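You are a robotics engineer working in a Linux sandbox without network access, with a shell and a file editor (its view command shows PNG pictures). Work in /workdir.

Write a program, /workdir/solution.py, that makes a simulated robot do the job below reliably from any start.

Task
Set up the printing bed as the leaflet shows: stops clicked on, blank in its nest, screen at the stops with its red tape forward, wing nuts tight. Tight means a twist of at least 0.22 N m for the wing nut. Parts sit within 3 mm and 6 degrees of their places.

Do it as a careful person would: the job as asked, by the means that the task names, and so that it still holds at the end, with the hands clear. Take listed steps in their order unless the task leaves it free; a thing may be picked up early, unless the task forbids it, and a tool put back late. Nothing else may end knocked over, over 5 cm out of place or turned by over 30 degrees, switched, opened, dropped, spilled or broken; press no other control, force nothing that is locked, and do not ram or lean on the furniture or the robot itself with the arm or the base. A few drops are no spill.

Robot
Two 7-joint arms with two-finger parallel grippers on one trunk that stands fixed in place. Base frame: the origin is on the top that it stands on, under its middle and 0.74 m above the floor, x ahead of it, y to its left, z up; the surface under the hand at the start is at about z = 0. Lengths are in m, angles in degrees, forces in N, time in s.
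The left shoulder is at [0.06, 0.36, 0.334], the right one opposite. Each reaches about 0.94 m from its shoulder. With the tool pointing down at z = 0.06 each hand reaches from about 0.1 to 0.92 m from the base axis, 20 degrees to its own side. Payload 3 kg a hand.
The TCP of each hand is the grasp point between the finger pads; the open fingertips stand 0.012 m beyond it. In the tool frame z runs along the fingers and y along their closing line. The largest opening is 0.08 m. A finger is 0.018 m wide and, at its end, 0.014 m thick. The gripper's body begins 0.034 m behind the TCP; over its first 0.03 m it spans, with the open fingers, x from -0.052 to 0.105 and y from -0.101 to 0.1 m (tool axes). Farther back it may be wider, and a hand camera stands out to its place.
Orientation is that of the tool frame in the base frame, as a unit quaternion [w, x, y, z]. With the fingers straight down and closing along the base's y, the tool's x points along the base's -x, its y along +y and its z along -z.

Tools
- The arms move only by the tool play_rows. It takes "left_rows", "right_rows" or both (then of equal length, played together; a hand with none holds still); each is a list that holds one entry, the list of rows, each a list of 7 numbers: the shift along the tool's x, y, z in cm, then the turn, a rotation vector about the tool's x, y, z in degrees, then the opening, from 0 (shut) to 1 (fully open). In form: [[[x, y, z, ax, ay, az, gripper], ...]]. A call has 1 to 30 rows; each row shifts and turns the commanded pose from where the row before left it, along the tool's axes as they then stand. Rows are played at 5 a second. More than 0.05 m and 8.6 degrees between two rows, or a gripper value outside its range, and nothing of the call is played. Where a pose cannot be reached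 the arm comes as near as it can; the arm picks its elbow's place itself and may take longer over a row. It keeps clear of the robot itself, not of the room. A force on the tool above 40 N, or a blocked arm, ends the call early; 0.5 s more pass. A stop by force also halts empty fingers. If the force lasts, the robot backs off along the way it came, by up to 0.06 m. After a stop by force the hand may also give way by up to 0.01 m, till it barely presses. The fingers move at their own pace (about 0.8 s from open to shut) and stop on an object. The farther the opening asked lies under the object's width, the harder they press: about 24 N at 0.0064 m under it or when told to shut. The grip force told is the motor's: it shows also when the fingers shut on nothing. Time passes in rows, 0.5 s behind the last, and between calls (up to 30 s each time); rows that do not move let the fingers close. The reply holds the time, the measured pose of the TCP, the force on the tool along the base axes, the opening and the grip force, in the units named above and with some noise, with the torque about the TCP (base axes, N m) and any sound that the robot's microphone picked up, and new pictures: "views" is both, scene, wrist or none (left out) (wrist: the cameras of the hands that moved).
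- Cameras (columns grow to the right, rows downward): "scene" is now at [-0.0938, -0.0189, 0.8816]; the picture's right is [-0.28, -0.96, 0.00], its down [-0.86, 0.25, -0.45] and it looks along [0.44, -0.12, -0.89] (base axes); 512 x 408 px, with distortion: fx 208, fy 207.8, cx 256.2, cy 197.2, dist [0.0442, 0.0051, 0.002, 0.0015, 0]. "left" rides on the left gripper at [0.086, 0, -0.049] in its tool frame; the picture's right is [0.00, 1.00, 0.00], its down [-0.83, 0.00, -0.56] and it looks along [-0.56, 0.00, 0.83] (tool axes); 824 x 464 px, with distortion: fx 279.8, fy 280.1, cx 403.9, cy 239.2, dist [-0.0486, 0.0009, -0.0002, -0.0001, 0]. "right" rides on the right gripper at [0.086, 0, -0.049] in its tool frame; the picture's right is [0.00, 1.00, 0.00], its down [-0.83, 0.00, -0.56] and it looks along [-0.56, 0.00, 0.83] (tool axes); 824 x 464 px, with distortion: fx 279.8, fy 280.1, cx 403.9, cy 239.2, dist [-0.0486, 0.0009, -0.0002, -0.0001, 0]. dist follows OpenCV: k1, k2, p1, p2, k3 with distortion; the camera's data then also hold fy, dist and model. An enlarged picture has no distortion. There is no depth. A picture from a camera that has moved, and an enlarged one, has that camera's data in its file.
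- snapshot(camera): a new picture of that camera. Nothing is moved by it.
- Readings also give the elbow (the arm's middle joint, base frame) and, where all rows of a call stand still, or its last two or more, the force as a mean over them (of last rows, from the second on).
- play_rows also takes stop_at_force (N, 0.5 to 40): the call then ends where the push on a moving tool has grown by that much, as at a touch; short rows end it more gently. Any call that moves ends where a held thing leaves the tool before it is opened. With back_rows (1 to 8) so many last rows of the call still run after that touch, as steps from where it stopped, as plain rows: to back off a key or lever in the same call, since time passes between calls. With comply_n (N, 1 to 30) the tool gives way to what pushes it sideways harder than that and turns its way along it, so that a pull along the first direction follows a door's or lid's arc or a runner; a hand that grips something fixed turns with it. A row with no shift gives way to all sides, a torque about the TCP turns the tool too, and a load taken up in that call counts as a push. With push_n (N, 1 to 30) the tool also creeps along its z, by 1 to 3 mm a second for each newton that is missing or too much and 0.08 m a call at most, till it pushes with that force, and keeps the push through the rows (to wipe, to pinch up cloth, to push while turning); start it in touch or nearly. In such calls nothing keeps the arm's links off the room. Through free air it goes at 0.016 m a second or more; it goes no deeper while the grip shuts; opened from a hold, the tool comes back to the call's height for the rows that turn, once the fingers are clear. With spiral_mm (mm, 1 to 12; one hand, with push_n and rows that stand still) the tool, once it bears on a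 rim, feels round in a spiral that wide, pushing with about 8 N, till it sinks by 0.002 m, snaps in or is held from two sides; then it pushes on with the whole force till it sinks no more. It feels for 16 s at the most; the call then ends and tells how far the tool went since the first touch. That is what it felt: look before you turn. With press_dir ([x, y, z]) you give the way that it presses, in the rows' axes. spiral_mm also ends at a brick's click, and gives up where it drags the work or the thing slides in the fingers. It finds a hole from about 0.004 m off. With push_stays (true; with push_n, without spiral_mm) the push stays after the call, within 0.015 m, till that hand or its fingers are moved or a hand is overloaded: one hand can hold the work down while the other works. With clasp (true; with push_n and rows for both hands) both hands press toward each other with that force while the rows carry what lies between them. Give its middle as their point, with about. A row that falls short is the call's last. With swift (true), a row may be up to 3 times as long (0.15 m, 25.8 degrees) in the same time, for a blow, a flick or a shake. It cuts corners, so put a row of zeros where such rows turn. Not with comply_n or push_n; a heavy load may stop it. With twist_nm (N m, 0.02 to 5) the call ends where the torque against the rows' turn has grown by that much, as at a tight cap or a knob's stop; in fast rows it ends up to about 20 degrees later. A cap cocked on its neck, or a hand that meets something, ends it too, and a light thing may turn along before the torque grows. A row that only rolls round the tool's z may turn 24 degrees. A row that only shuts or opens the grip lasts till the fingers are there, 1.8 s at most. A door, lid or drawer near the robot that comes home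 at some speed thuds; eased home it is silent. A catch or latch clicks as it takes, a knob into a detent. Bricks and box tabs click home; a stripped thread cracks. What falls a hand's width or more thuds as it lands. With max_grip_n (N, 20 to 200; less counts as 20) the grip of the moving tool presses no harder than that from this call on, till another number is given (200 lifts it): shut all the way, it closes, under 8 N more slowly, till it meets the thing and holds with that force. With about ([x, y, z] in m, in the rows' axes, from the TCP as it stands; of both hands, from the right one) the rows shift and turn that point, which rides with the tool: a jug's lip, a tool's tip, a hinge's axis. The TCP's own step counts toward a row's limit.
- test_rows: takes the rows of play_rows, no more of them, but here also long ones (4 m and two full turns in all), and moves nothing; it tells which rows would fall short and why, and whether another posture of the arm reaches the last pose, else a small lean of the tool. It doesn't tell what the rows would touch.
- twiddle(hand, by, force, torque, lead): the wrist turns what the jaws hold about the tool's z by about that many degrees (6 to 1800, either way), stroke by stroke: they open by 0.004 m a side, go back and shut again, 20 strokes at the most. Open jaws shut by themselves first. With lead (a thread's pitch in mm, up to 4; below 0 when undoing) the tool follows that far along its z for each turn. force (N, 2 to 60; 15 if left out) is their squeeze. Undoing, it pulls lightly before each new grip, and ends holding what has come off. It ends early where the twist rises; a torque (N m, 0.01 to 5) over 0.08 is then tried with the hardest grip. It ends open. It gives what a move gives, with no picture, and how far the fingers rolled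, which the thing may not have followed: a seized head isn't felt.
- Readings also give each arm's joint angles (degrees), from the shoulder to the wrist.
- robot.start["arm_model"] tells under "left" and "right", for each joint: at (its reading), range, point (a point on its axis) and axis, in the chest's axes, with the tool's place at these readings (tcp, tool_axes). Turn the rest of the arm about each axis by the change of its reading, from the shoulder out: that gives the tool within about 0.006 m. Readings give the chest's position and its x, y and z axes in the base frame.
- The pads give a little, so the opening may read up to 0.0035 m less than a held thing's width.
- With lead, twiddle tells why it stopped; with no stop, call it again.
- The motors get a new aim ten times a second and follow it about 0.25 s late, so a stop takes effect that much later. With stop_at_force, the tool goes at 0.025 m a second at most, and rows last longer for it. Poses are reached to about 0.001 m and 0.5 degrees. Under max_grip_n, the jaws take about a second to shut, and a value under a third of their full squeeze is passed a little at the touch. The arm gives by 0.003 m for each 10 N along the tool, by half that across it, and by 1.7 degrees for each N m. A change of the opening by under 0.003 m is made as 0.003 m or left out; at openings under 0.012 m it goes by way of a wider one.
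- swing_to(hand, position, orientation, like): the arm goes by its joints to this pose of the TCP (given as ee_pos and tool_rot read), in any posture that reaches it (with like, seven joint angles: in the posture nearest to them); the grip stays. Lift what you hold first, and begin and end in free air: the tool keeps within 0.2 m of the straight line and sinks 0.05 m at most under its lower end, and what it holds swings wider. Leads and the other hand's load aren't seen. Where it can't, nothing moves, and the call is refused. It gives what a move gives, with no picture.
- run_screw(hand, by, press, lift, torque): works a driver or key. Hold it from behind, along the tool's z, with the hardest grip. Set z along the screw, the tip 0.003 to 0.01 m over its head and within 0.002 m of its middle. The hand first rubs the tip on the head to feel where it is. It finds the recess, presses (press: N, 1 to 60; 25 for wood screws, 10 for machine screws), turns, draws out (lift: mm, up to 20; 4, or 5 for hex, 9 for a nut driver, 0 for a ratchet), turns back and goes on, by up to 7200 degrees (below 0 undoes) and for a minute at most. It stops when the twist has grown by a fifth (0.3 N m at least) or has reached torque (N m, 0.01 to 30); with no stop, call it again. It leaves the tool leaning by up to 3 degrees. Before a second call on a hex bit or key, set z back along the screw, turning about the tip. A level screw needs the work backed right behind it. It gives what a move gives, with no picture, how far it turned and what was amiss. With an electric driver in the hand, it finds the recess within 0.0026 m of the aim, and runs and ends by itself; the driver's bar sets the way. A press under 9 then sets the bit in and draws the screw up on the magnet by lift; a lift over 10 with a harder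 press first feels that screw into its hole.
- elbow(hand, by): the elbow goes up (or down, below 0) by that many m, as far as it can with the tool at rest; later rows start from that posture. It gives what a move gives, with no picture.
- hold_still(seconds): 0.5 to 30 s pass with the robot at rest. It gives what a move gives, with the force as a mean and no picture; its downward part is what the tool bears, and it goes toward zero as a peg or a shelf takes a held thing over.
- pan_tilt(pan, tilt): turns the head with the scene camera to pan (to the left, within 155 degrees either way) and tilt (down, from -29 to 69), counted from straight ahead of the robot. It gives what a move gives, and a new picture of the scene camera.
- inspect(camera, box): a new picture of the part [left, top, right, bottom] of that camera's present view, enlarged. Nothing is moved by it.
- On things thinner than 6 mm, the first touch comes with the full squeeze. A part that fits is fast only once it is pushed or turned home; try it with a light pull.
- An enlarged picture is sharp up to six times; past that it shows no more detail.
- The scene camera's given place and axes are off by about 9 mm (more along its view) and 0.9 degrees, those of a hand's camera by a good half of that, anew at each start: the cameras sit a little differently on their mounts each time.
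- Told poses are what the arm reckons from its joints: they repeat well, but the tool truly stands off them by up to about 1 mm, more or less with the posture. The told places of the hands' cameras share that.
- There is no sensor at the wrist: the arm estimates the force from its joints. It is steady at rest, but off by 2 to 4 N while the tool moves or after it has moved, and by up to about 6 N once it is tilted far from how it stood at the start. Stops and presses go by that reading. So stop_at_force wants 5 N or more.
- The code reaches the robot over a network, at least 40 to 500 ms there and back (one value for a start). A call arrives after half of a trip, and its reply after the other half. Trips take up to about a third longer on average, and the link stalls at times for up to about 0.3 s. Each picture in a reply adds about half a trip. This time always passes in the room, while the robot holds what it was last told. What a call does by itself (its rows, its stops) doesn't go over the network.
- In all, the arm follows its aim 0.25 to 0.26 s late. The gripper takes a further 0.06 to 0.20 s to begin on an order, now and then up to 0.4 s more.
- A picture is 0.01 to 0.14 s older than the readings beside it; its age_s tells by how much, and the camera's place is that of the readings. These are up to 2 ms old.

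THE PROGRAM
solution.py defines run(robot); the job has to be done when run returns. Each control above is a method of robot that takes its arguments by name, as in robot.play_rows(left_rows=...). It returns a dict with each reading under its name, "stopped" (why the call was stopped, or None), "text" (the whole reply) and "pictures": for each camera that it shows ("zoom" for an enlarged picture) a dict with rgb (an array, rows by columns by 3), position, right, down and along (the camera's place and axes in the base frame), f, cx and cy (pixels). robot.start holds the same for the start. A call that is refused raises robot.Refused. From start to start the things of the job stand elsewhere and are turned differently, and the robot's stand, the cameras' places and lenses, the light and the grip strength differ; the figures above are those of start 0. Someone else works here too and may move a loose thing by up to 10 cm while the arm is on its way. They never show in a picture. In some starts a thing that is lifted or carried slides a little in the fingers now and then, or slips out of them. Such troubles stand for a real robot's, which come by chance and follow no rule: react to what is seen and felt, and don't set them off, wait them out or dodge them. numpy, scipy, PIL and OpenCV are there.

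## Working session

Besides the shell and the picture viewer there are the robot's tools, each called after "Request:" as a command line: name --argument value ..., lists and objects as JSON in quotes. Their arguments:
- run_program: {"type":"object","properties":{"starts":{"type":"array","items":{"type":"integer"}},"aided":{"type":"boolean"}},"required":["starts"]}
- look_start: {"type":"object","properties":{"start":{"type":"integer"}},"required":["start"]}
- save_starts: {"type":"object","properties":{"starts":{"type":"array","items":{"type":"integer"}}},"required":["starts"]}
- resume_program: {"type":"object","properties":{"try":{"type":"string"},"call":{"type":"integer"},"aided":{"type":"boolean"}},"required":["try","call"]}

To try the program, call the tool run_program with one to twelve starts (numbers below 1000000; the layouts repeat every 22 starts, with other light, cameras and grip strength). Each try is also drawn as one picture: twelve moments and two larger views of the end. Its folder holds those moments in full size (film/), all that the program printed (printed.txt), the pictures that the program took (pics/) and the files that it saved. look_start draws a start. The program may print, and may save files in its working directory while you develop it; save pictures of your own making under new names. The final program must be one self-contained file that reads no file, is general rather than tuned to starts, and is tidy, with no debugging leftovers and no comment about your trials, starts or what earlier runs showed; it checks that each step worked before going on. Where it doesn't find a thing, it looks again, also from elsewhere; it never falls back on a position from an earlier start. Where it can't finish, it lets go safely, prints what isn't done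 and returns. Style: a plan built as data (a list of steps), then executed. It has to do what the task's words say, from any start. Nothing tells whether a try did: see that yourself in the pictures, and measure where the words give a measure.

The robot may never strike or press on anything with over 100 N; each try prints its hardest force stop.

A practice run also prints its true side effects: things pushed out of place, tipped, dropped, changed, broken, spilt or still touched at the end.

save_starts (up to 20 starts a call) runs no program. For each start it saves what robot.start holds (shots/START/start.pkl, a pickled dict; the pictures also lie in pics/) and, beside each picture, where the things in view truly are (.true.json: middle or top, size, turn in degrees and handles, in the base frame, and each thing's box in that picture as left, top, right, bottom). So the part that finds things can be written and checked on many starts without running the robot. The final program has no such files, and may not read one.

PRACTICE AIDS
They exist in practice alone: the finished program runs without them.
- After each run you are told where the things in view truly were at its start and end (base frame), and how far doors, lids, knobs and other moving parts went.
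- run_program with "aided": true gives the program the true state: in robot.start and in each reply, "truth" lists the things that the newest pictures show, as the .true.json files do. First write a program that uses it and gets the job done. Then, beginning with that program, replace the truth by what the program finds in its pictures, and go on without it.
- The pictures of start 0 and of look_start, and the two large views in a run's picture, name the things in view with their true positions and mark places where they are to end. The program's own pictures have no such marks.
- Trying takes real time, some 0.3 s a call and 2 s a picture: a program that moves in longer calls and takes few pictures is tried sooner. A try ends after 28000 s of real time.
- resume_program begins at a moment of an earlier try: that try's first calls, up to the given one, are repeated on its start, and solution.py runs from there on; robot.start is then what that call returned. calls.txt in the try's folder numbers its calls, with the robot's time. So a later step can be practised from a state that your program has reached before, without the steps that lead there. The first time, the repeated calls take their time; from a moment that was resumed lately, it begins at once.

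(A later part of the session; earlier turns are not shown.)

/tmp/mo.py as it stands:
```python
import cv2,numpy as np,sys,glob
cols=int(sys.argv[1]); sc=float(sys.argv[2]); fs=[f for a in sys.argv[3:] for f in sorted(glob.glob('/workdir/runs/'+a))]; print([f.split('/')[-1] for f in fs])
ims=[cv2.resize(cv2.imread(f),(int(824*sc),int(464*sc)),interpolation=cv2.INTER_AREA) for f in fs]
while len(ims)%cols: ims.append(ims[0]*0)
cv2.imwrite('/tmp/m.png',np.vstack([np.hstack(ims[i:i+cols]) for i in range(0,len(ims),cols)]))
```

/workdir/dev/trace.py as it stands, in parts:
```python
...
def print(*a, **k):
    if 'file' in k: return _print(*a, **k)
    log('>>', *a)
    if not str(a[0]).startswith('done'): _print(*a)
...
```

View /tmp/b48.png

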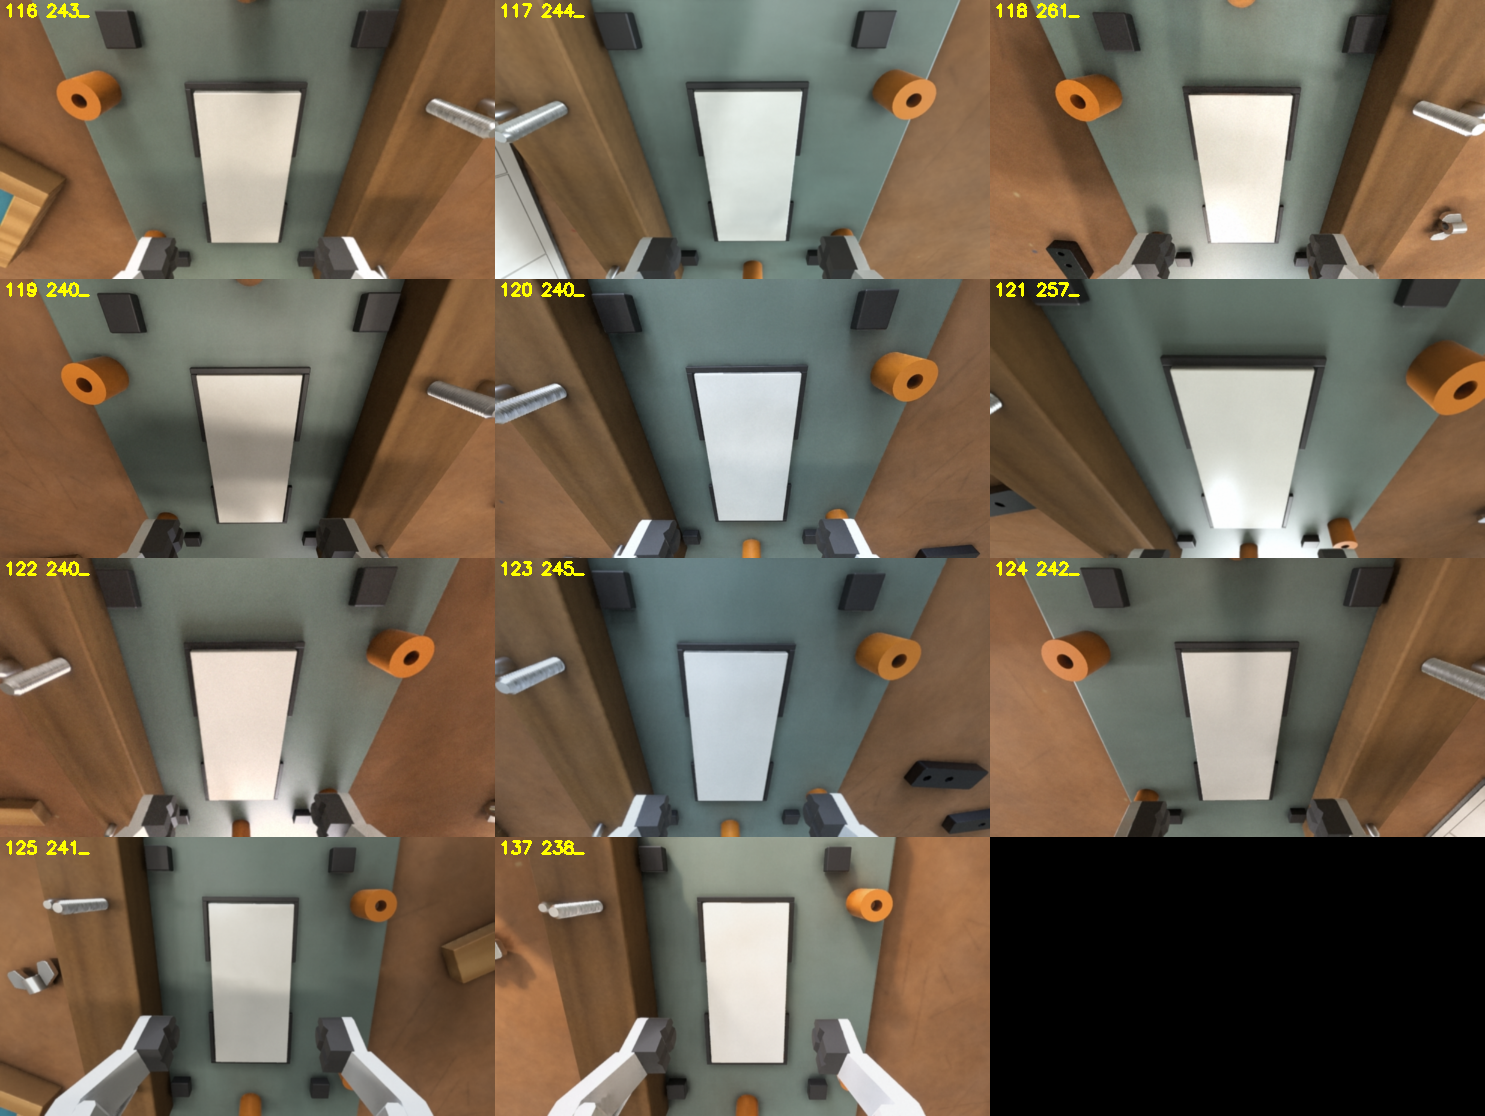

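View /tmp/e48_0.png

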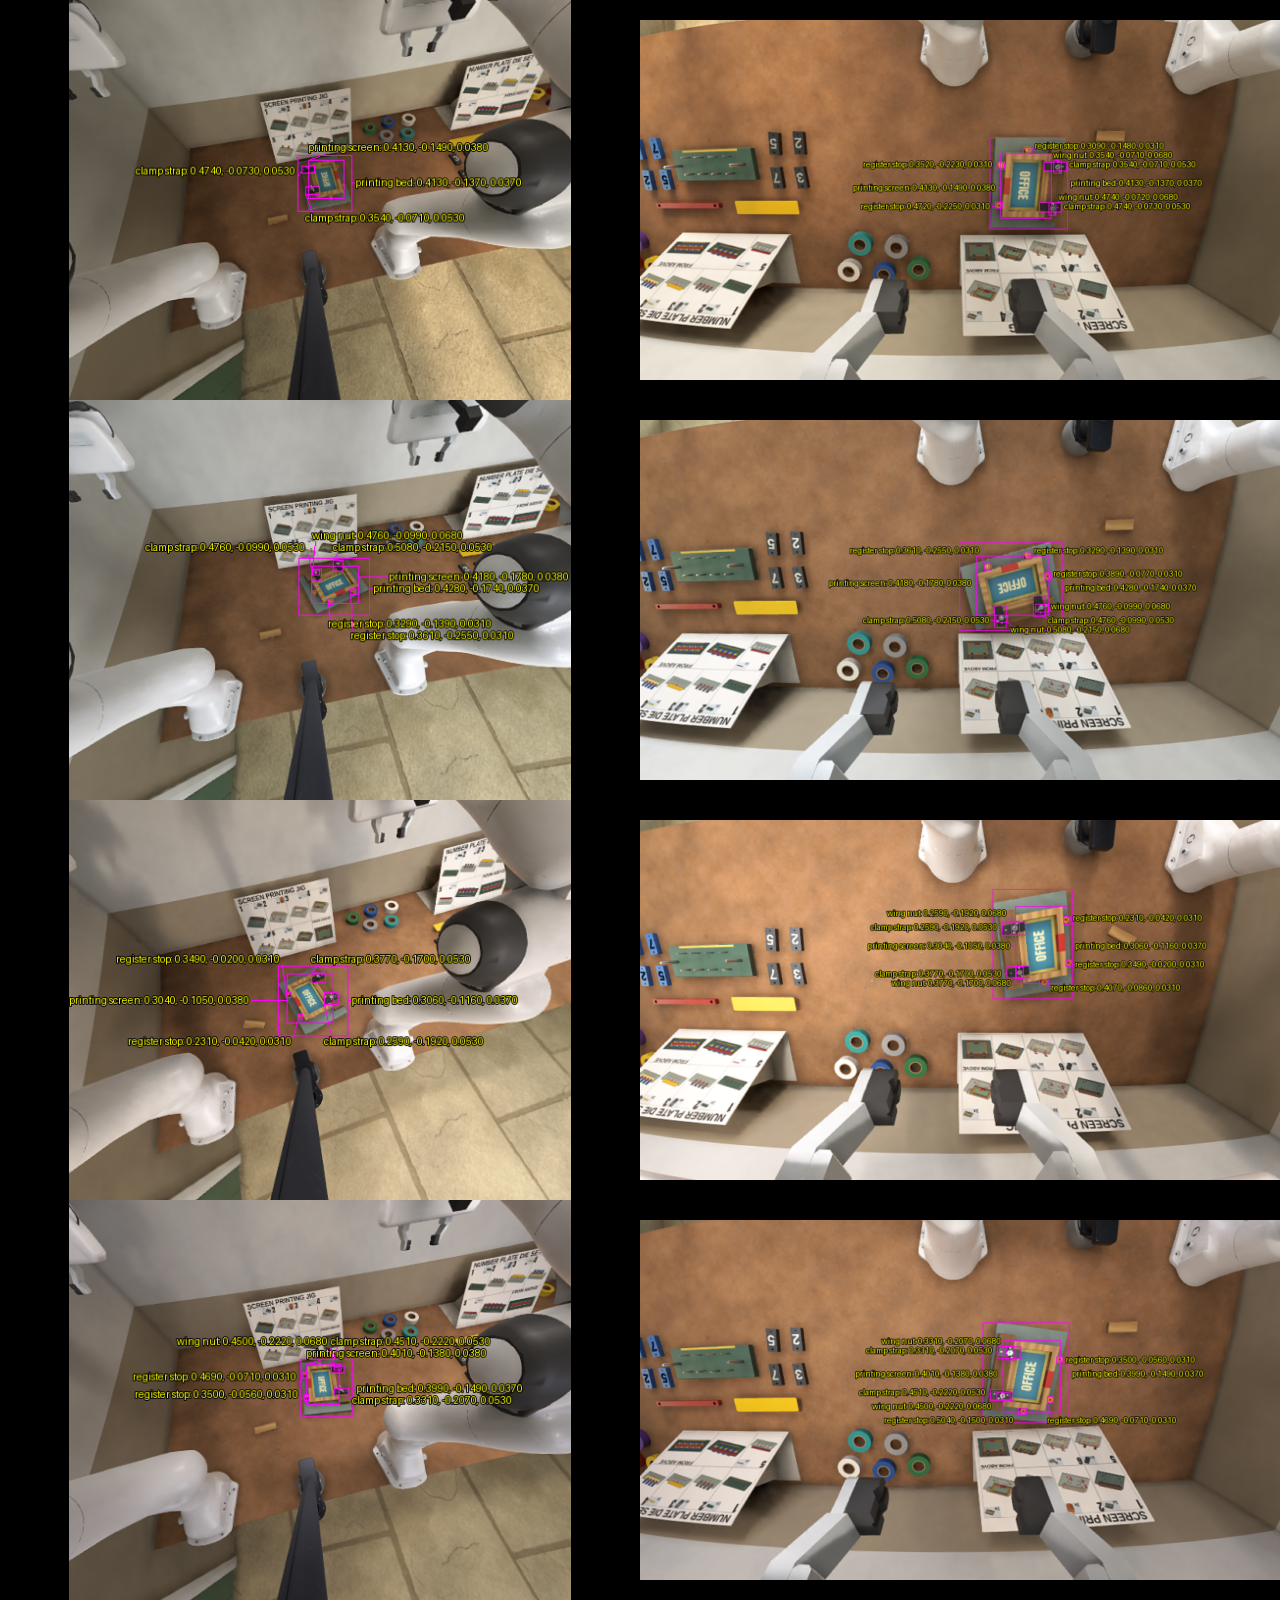

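View /tmp/e48_1.png

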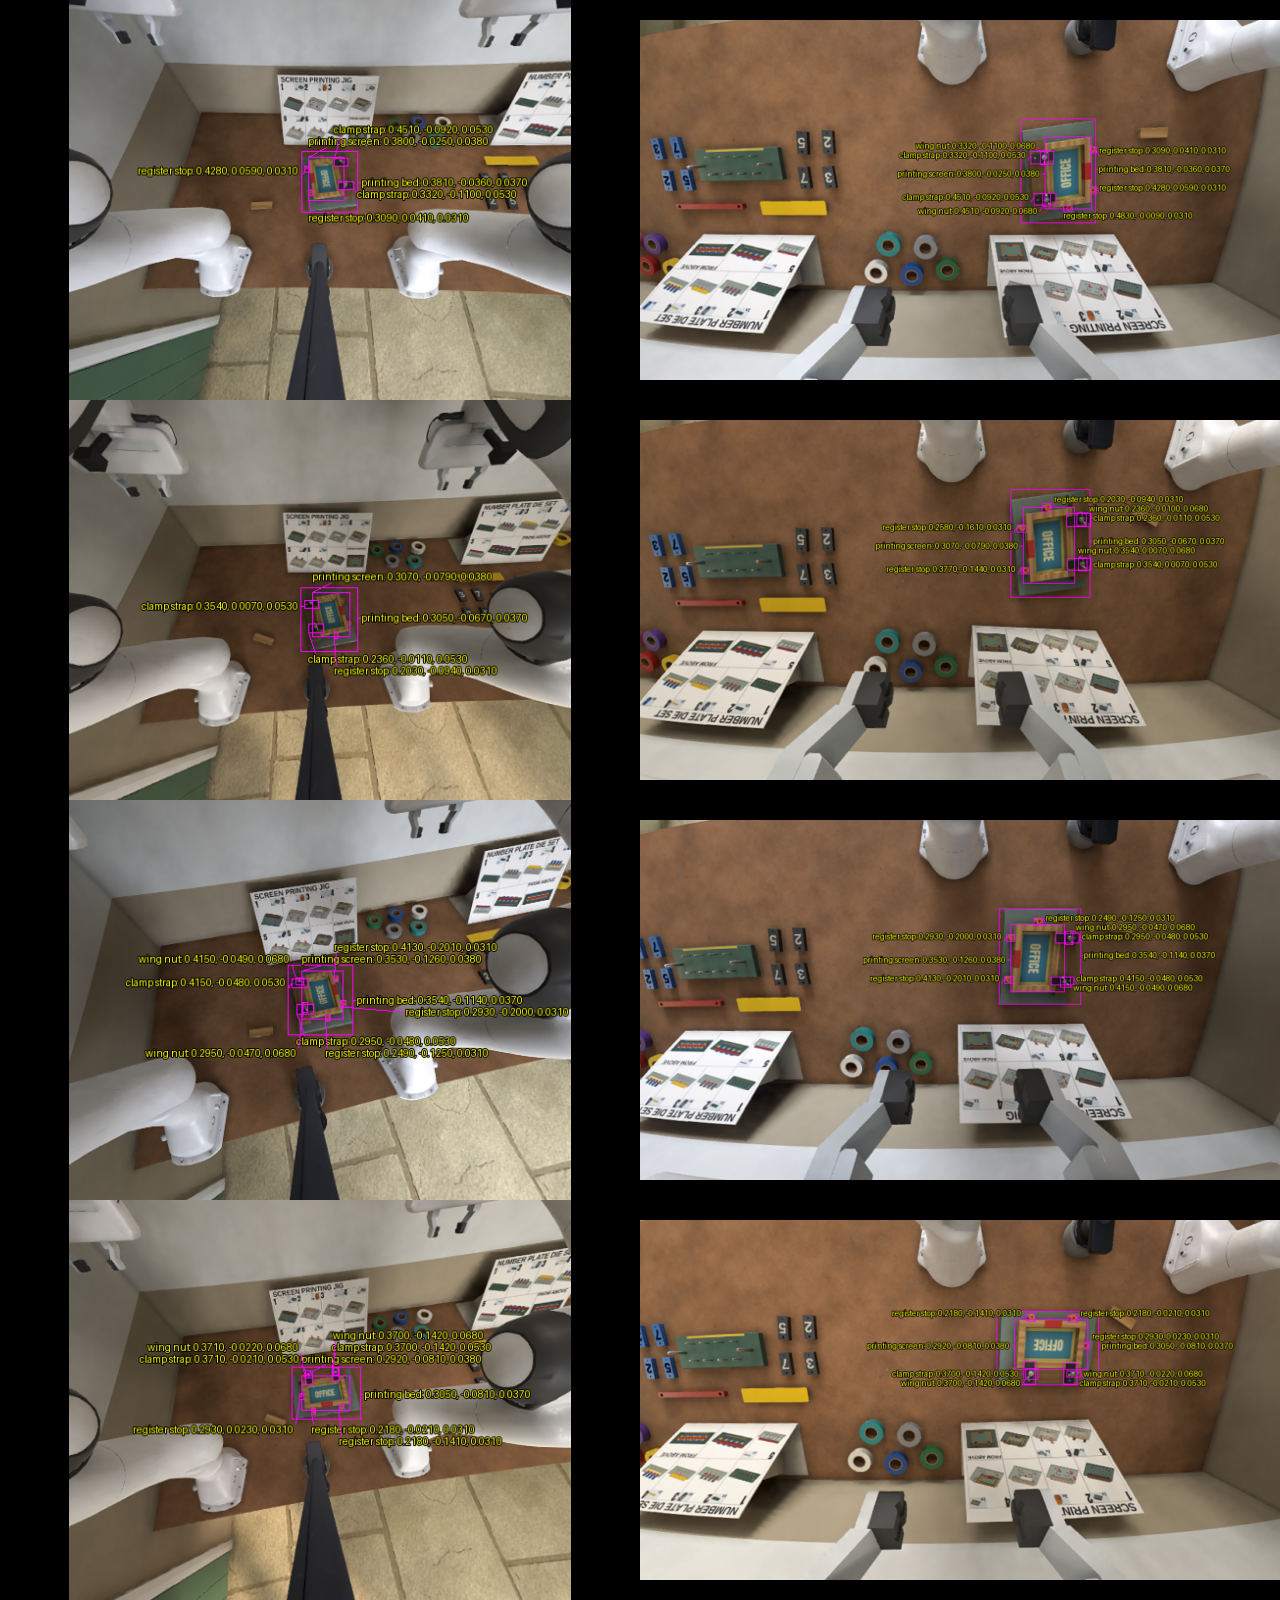

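View /tmp/e48_2.png

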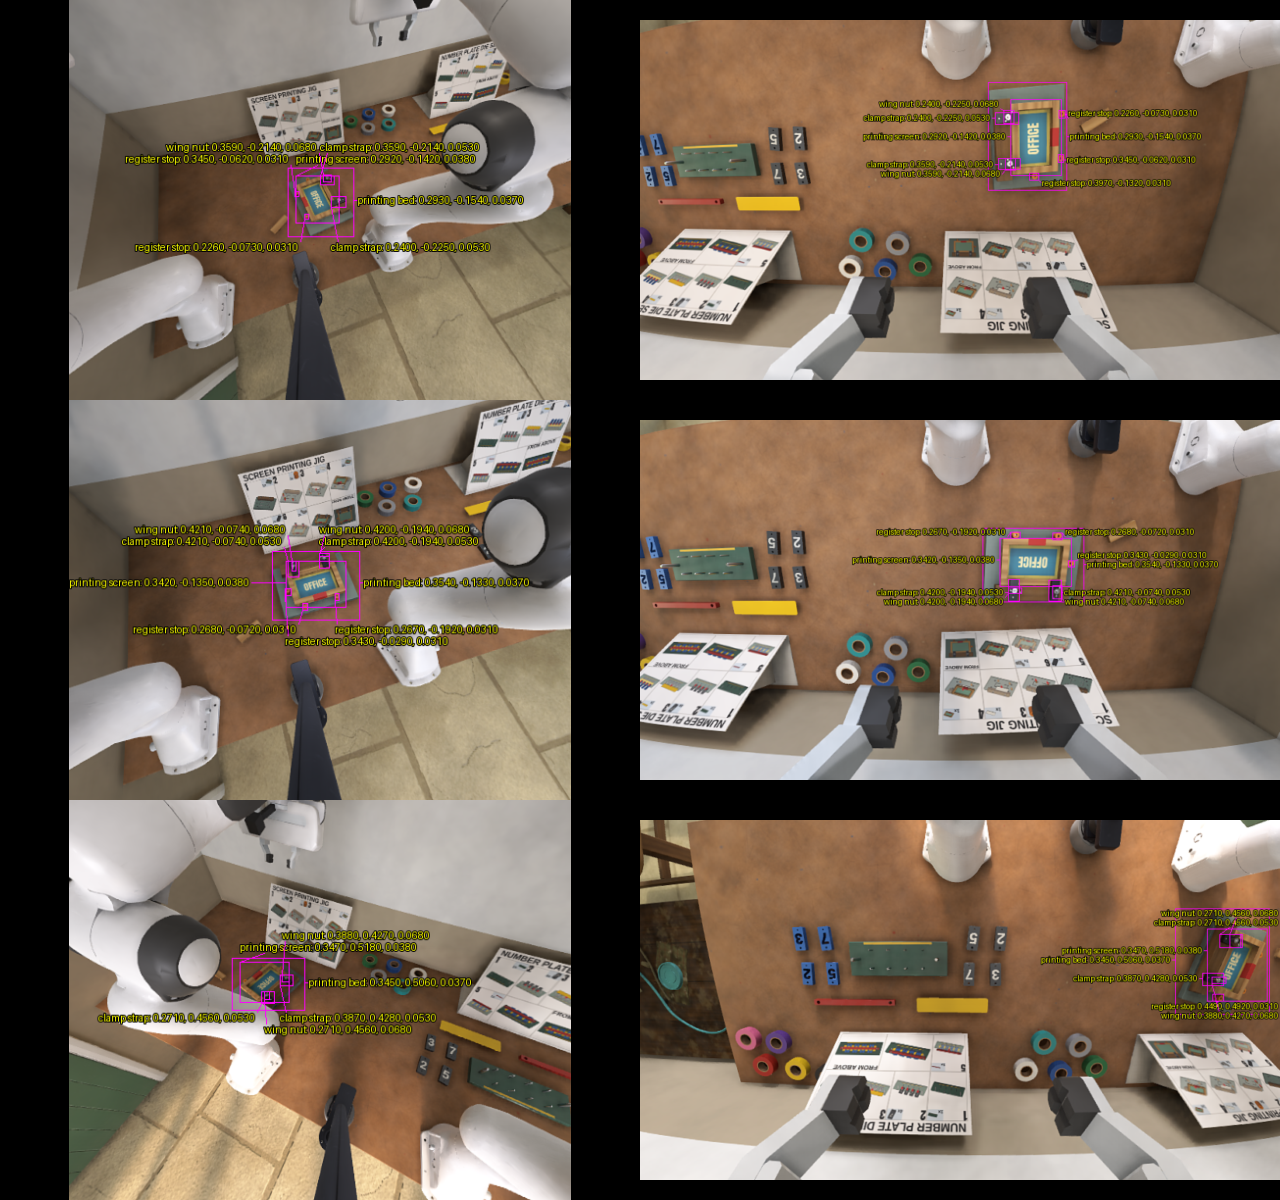

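```bash
cd /workdir && python3 - <<'E'
import numpy as np
D={116:((413,-137),(413,-149),(354,-71),(474,-73)),117:((428,-174),(418,-178),(476,-99),(508,-215)),118:((306,-116),(304,-105),(259,-192),(377,-170)),
119:((399,-149),(401,-138),(331,-207),(451,-222)),120:((381,-36),(380,-25),(332,-110),(451,-92)),121:((305,-67),(307,-79),(236,-11),(354,7)),
122:((354,-114),(353,-126),(295,-48),(415,-48)),124:((305,-81),(292,-81),(370,-142),(371,-21)),125:((293,-154),(292,-142),(240,-225),(359,-214)),
132:((354,-133),(342,-135),(420,-194),(421,-74)),137:((345,506),(347,518),(271,456),(387,428))}
for n,P in D.items():
    b,s,p,q=map(np.array,P); u=(q-p)/np.linalg.norm(q-p); v=np.array([-u[1],u[0]]); v*=np.sign(v@((p+q)/2-b))
    seat=b-11.65*v
    print(n,'screen off %.1f mm'%np.linalg.norm(s-seat),'straps off %.1f mm'%max(np.linalg.norm(p-(seat+78.1*v-60*u)),np.linalg.norm(q-(seat+78.1*v+60*u))))
E
ls runs/048_start132/pics | grep png | awk -F_ '$1>225 && $1<262' | tr '\n' ' '; python3 /tmp/mo.py 4 0.5 $(ls runs/048_start132/pics | grep zoom.png | awk -F_ '$1>225 && $1<275 {print "048_start132/pics/"$0}' | head -12); cmp solution.py final_048.py && python3 -m py_compile solution.py && echo final ok
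```

```text
116 screen off 0.4 mm straps off 1.4 mm
117 screen off 1.5 mm straps off 0.8 mm
118 screen off 0.5 mm straps off 0.4 mm
119 screen off 0.8 mm straps off 0.8 mm
120 screen off 0.9 mm straps off 1.0 mm
121 screen off 0.5 mm straps off 0.8 mm
122 screen off 1.1 mm straps off 1.1 mm
124 screen off 1.4 mm straps off 1.1 mm
125 screen off 0.4 mm straps off 0.9 mm
132 screen off 2.1 mm straps off 0.5 mm
137 screen off 1.0 mm straps off 1.0 mm
226_zoom.png 232_right.png 237_right.png 238_right.png 240_right.png 241_right.png 251_right.png 252_right.png 261_zoom.png ['226_zoom.png', '261_zoom.png', '263_zoom.png']
final ok
```

View /tmp/m.png

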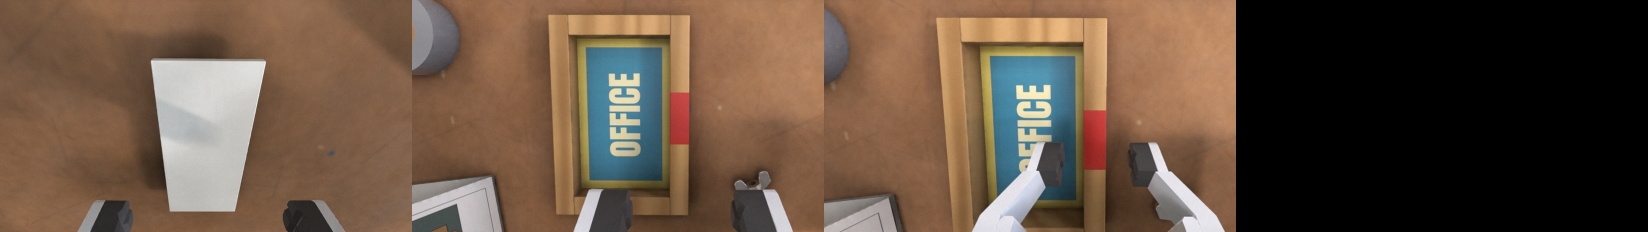

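View /workdir/runs/048_start132/pics/252_right.png

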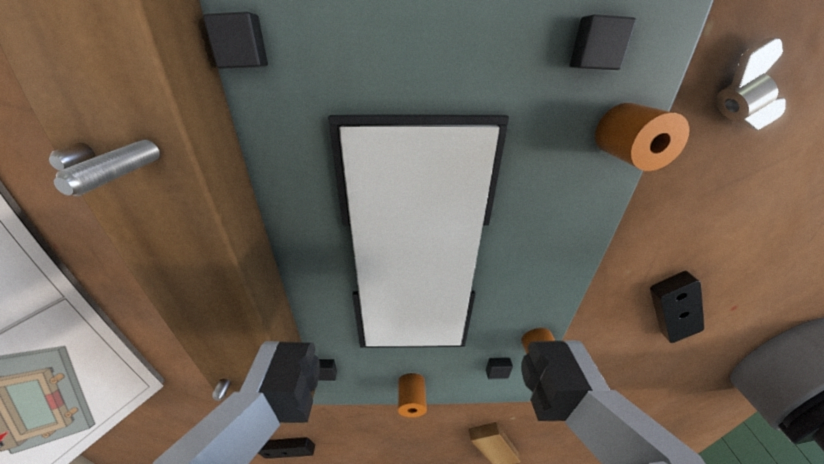

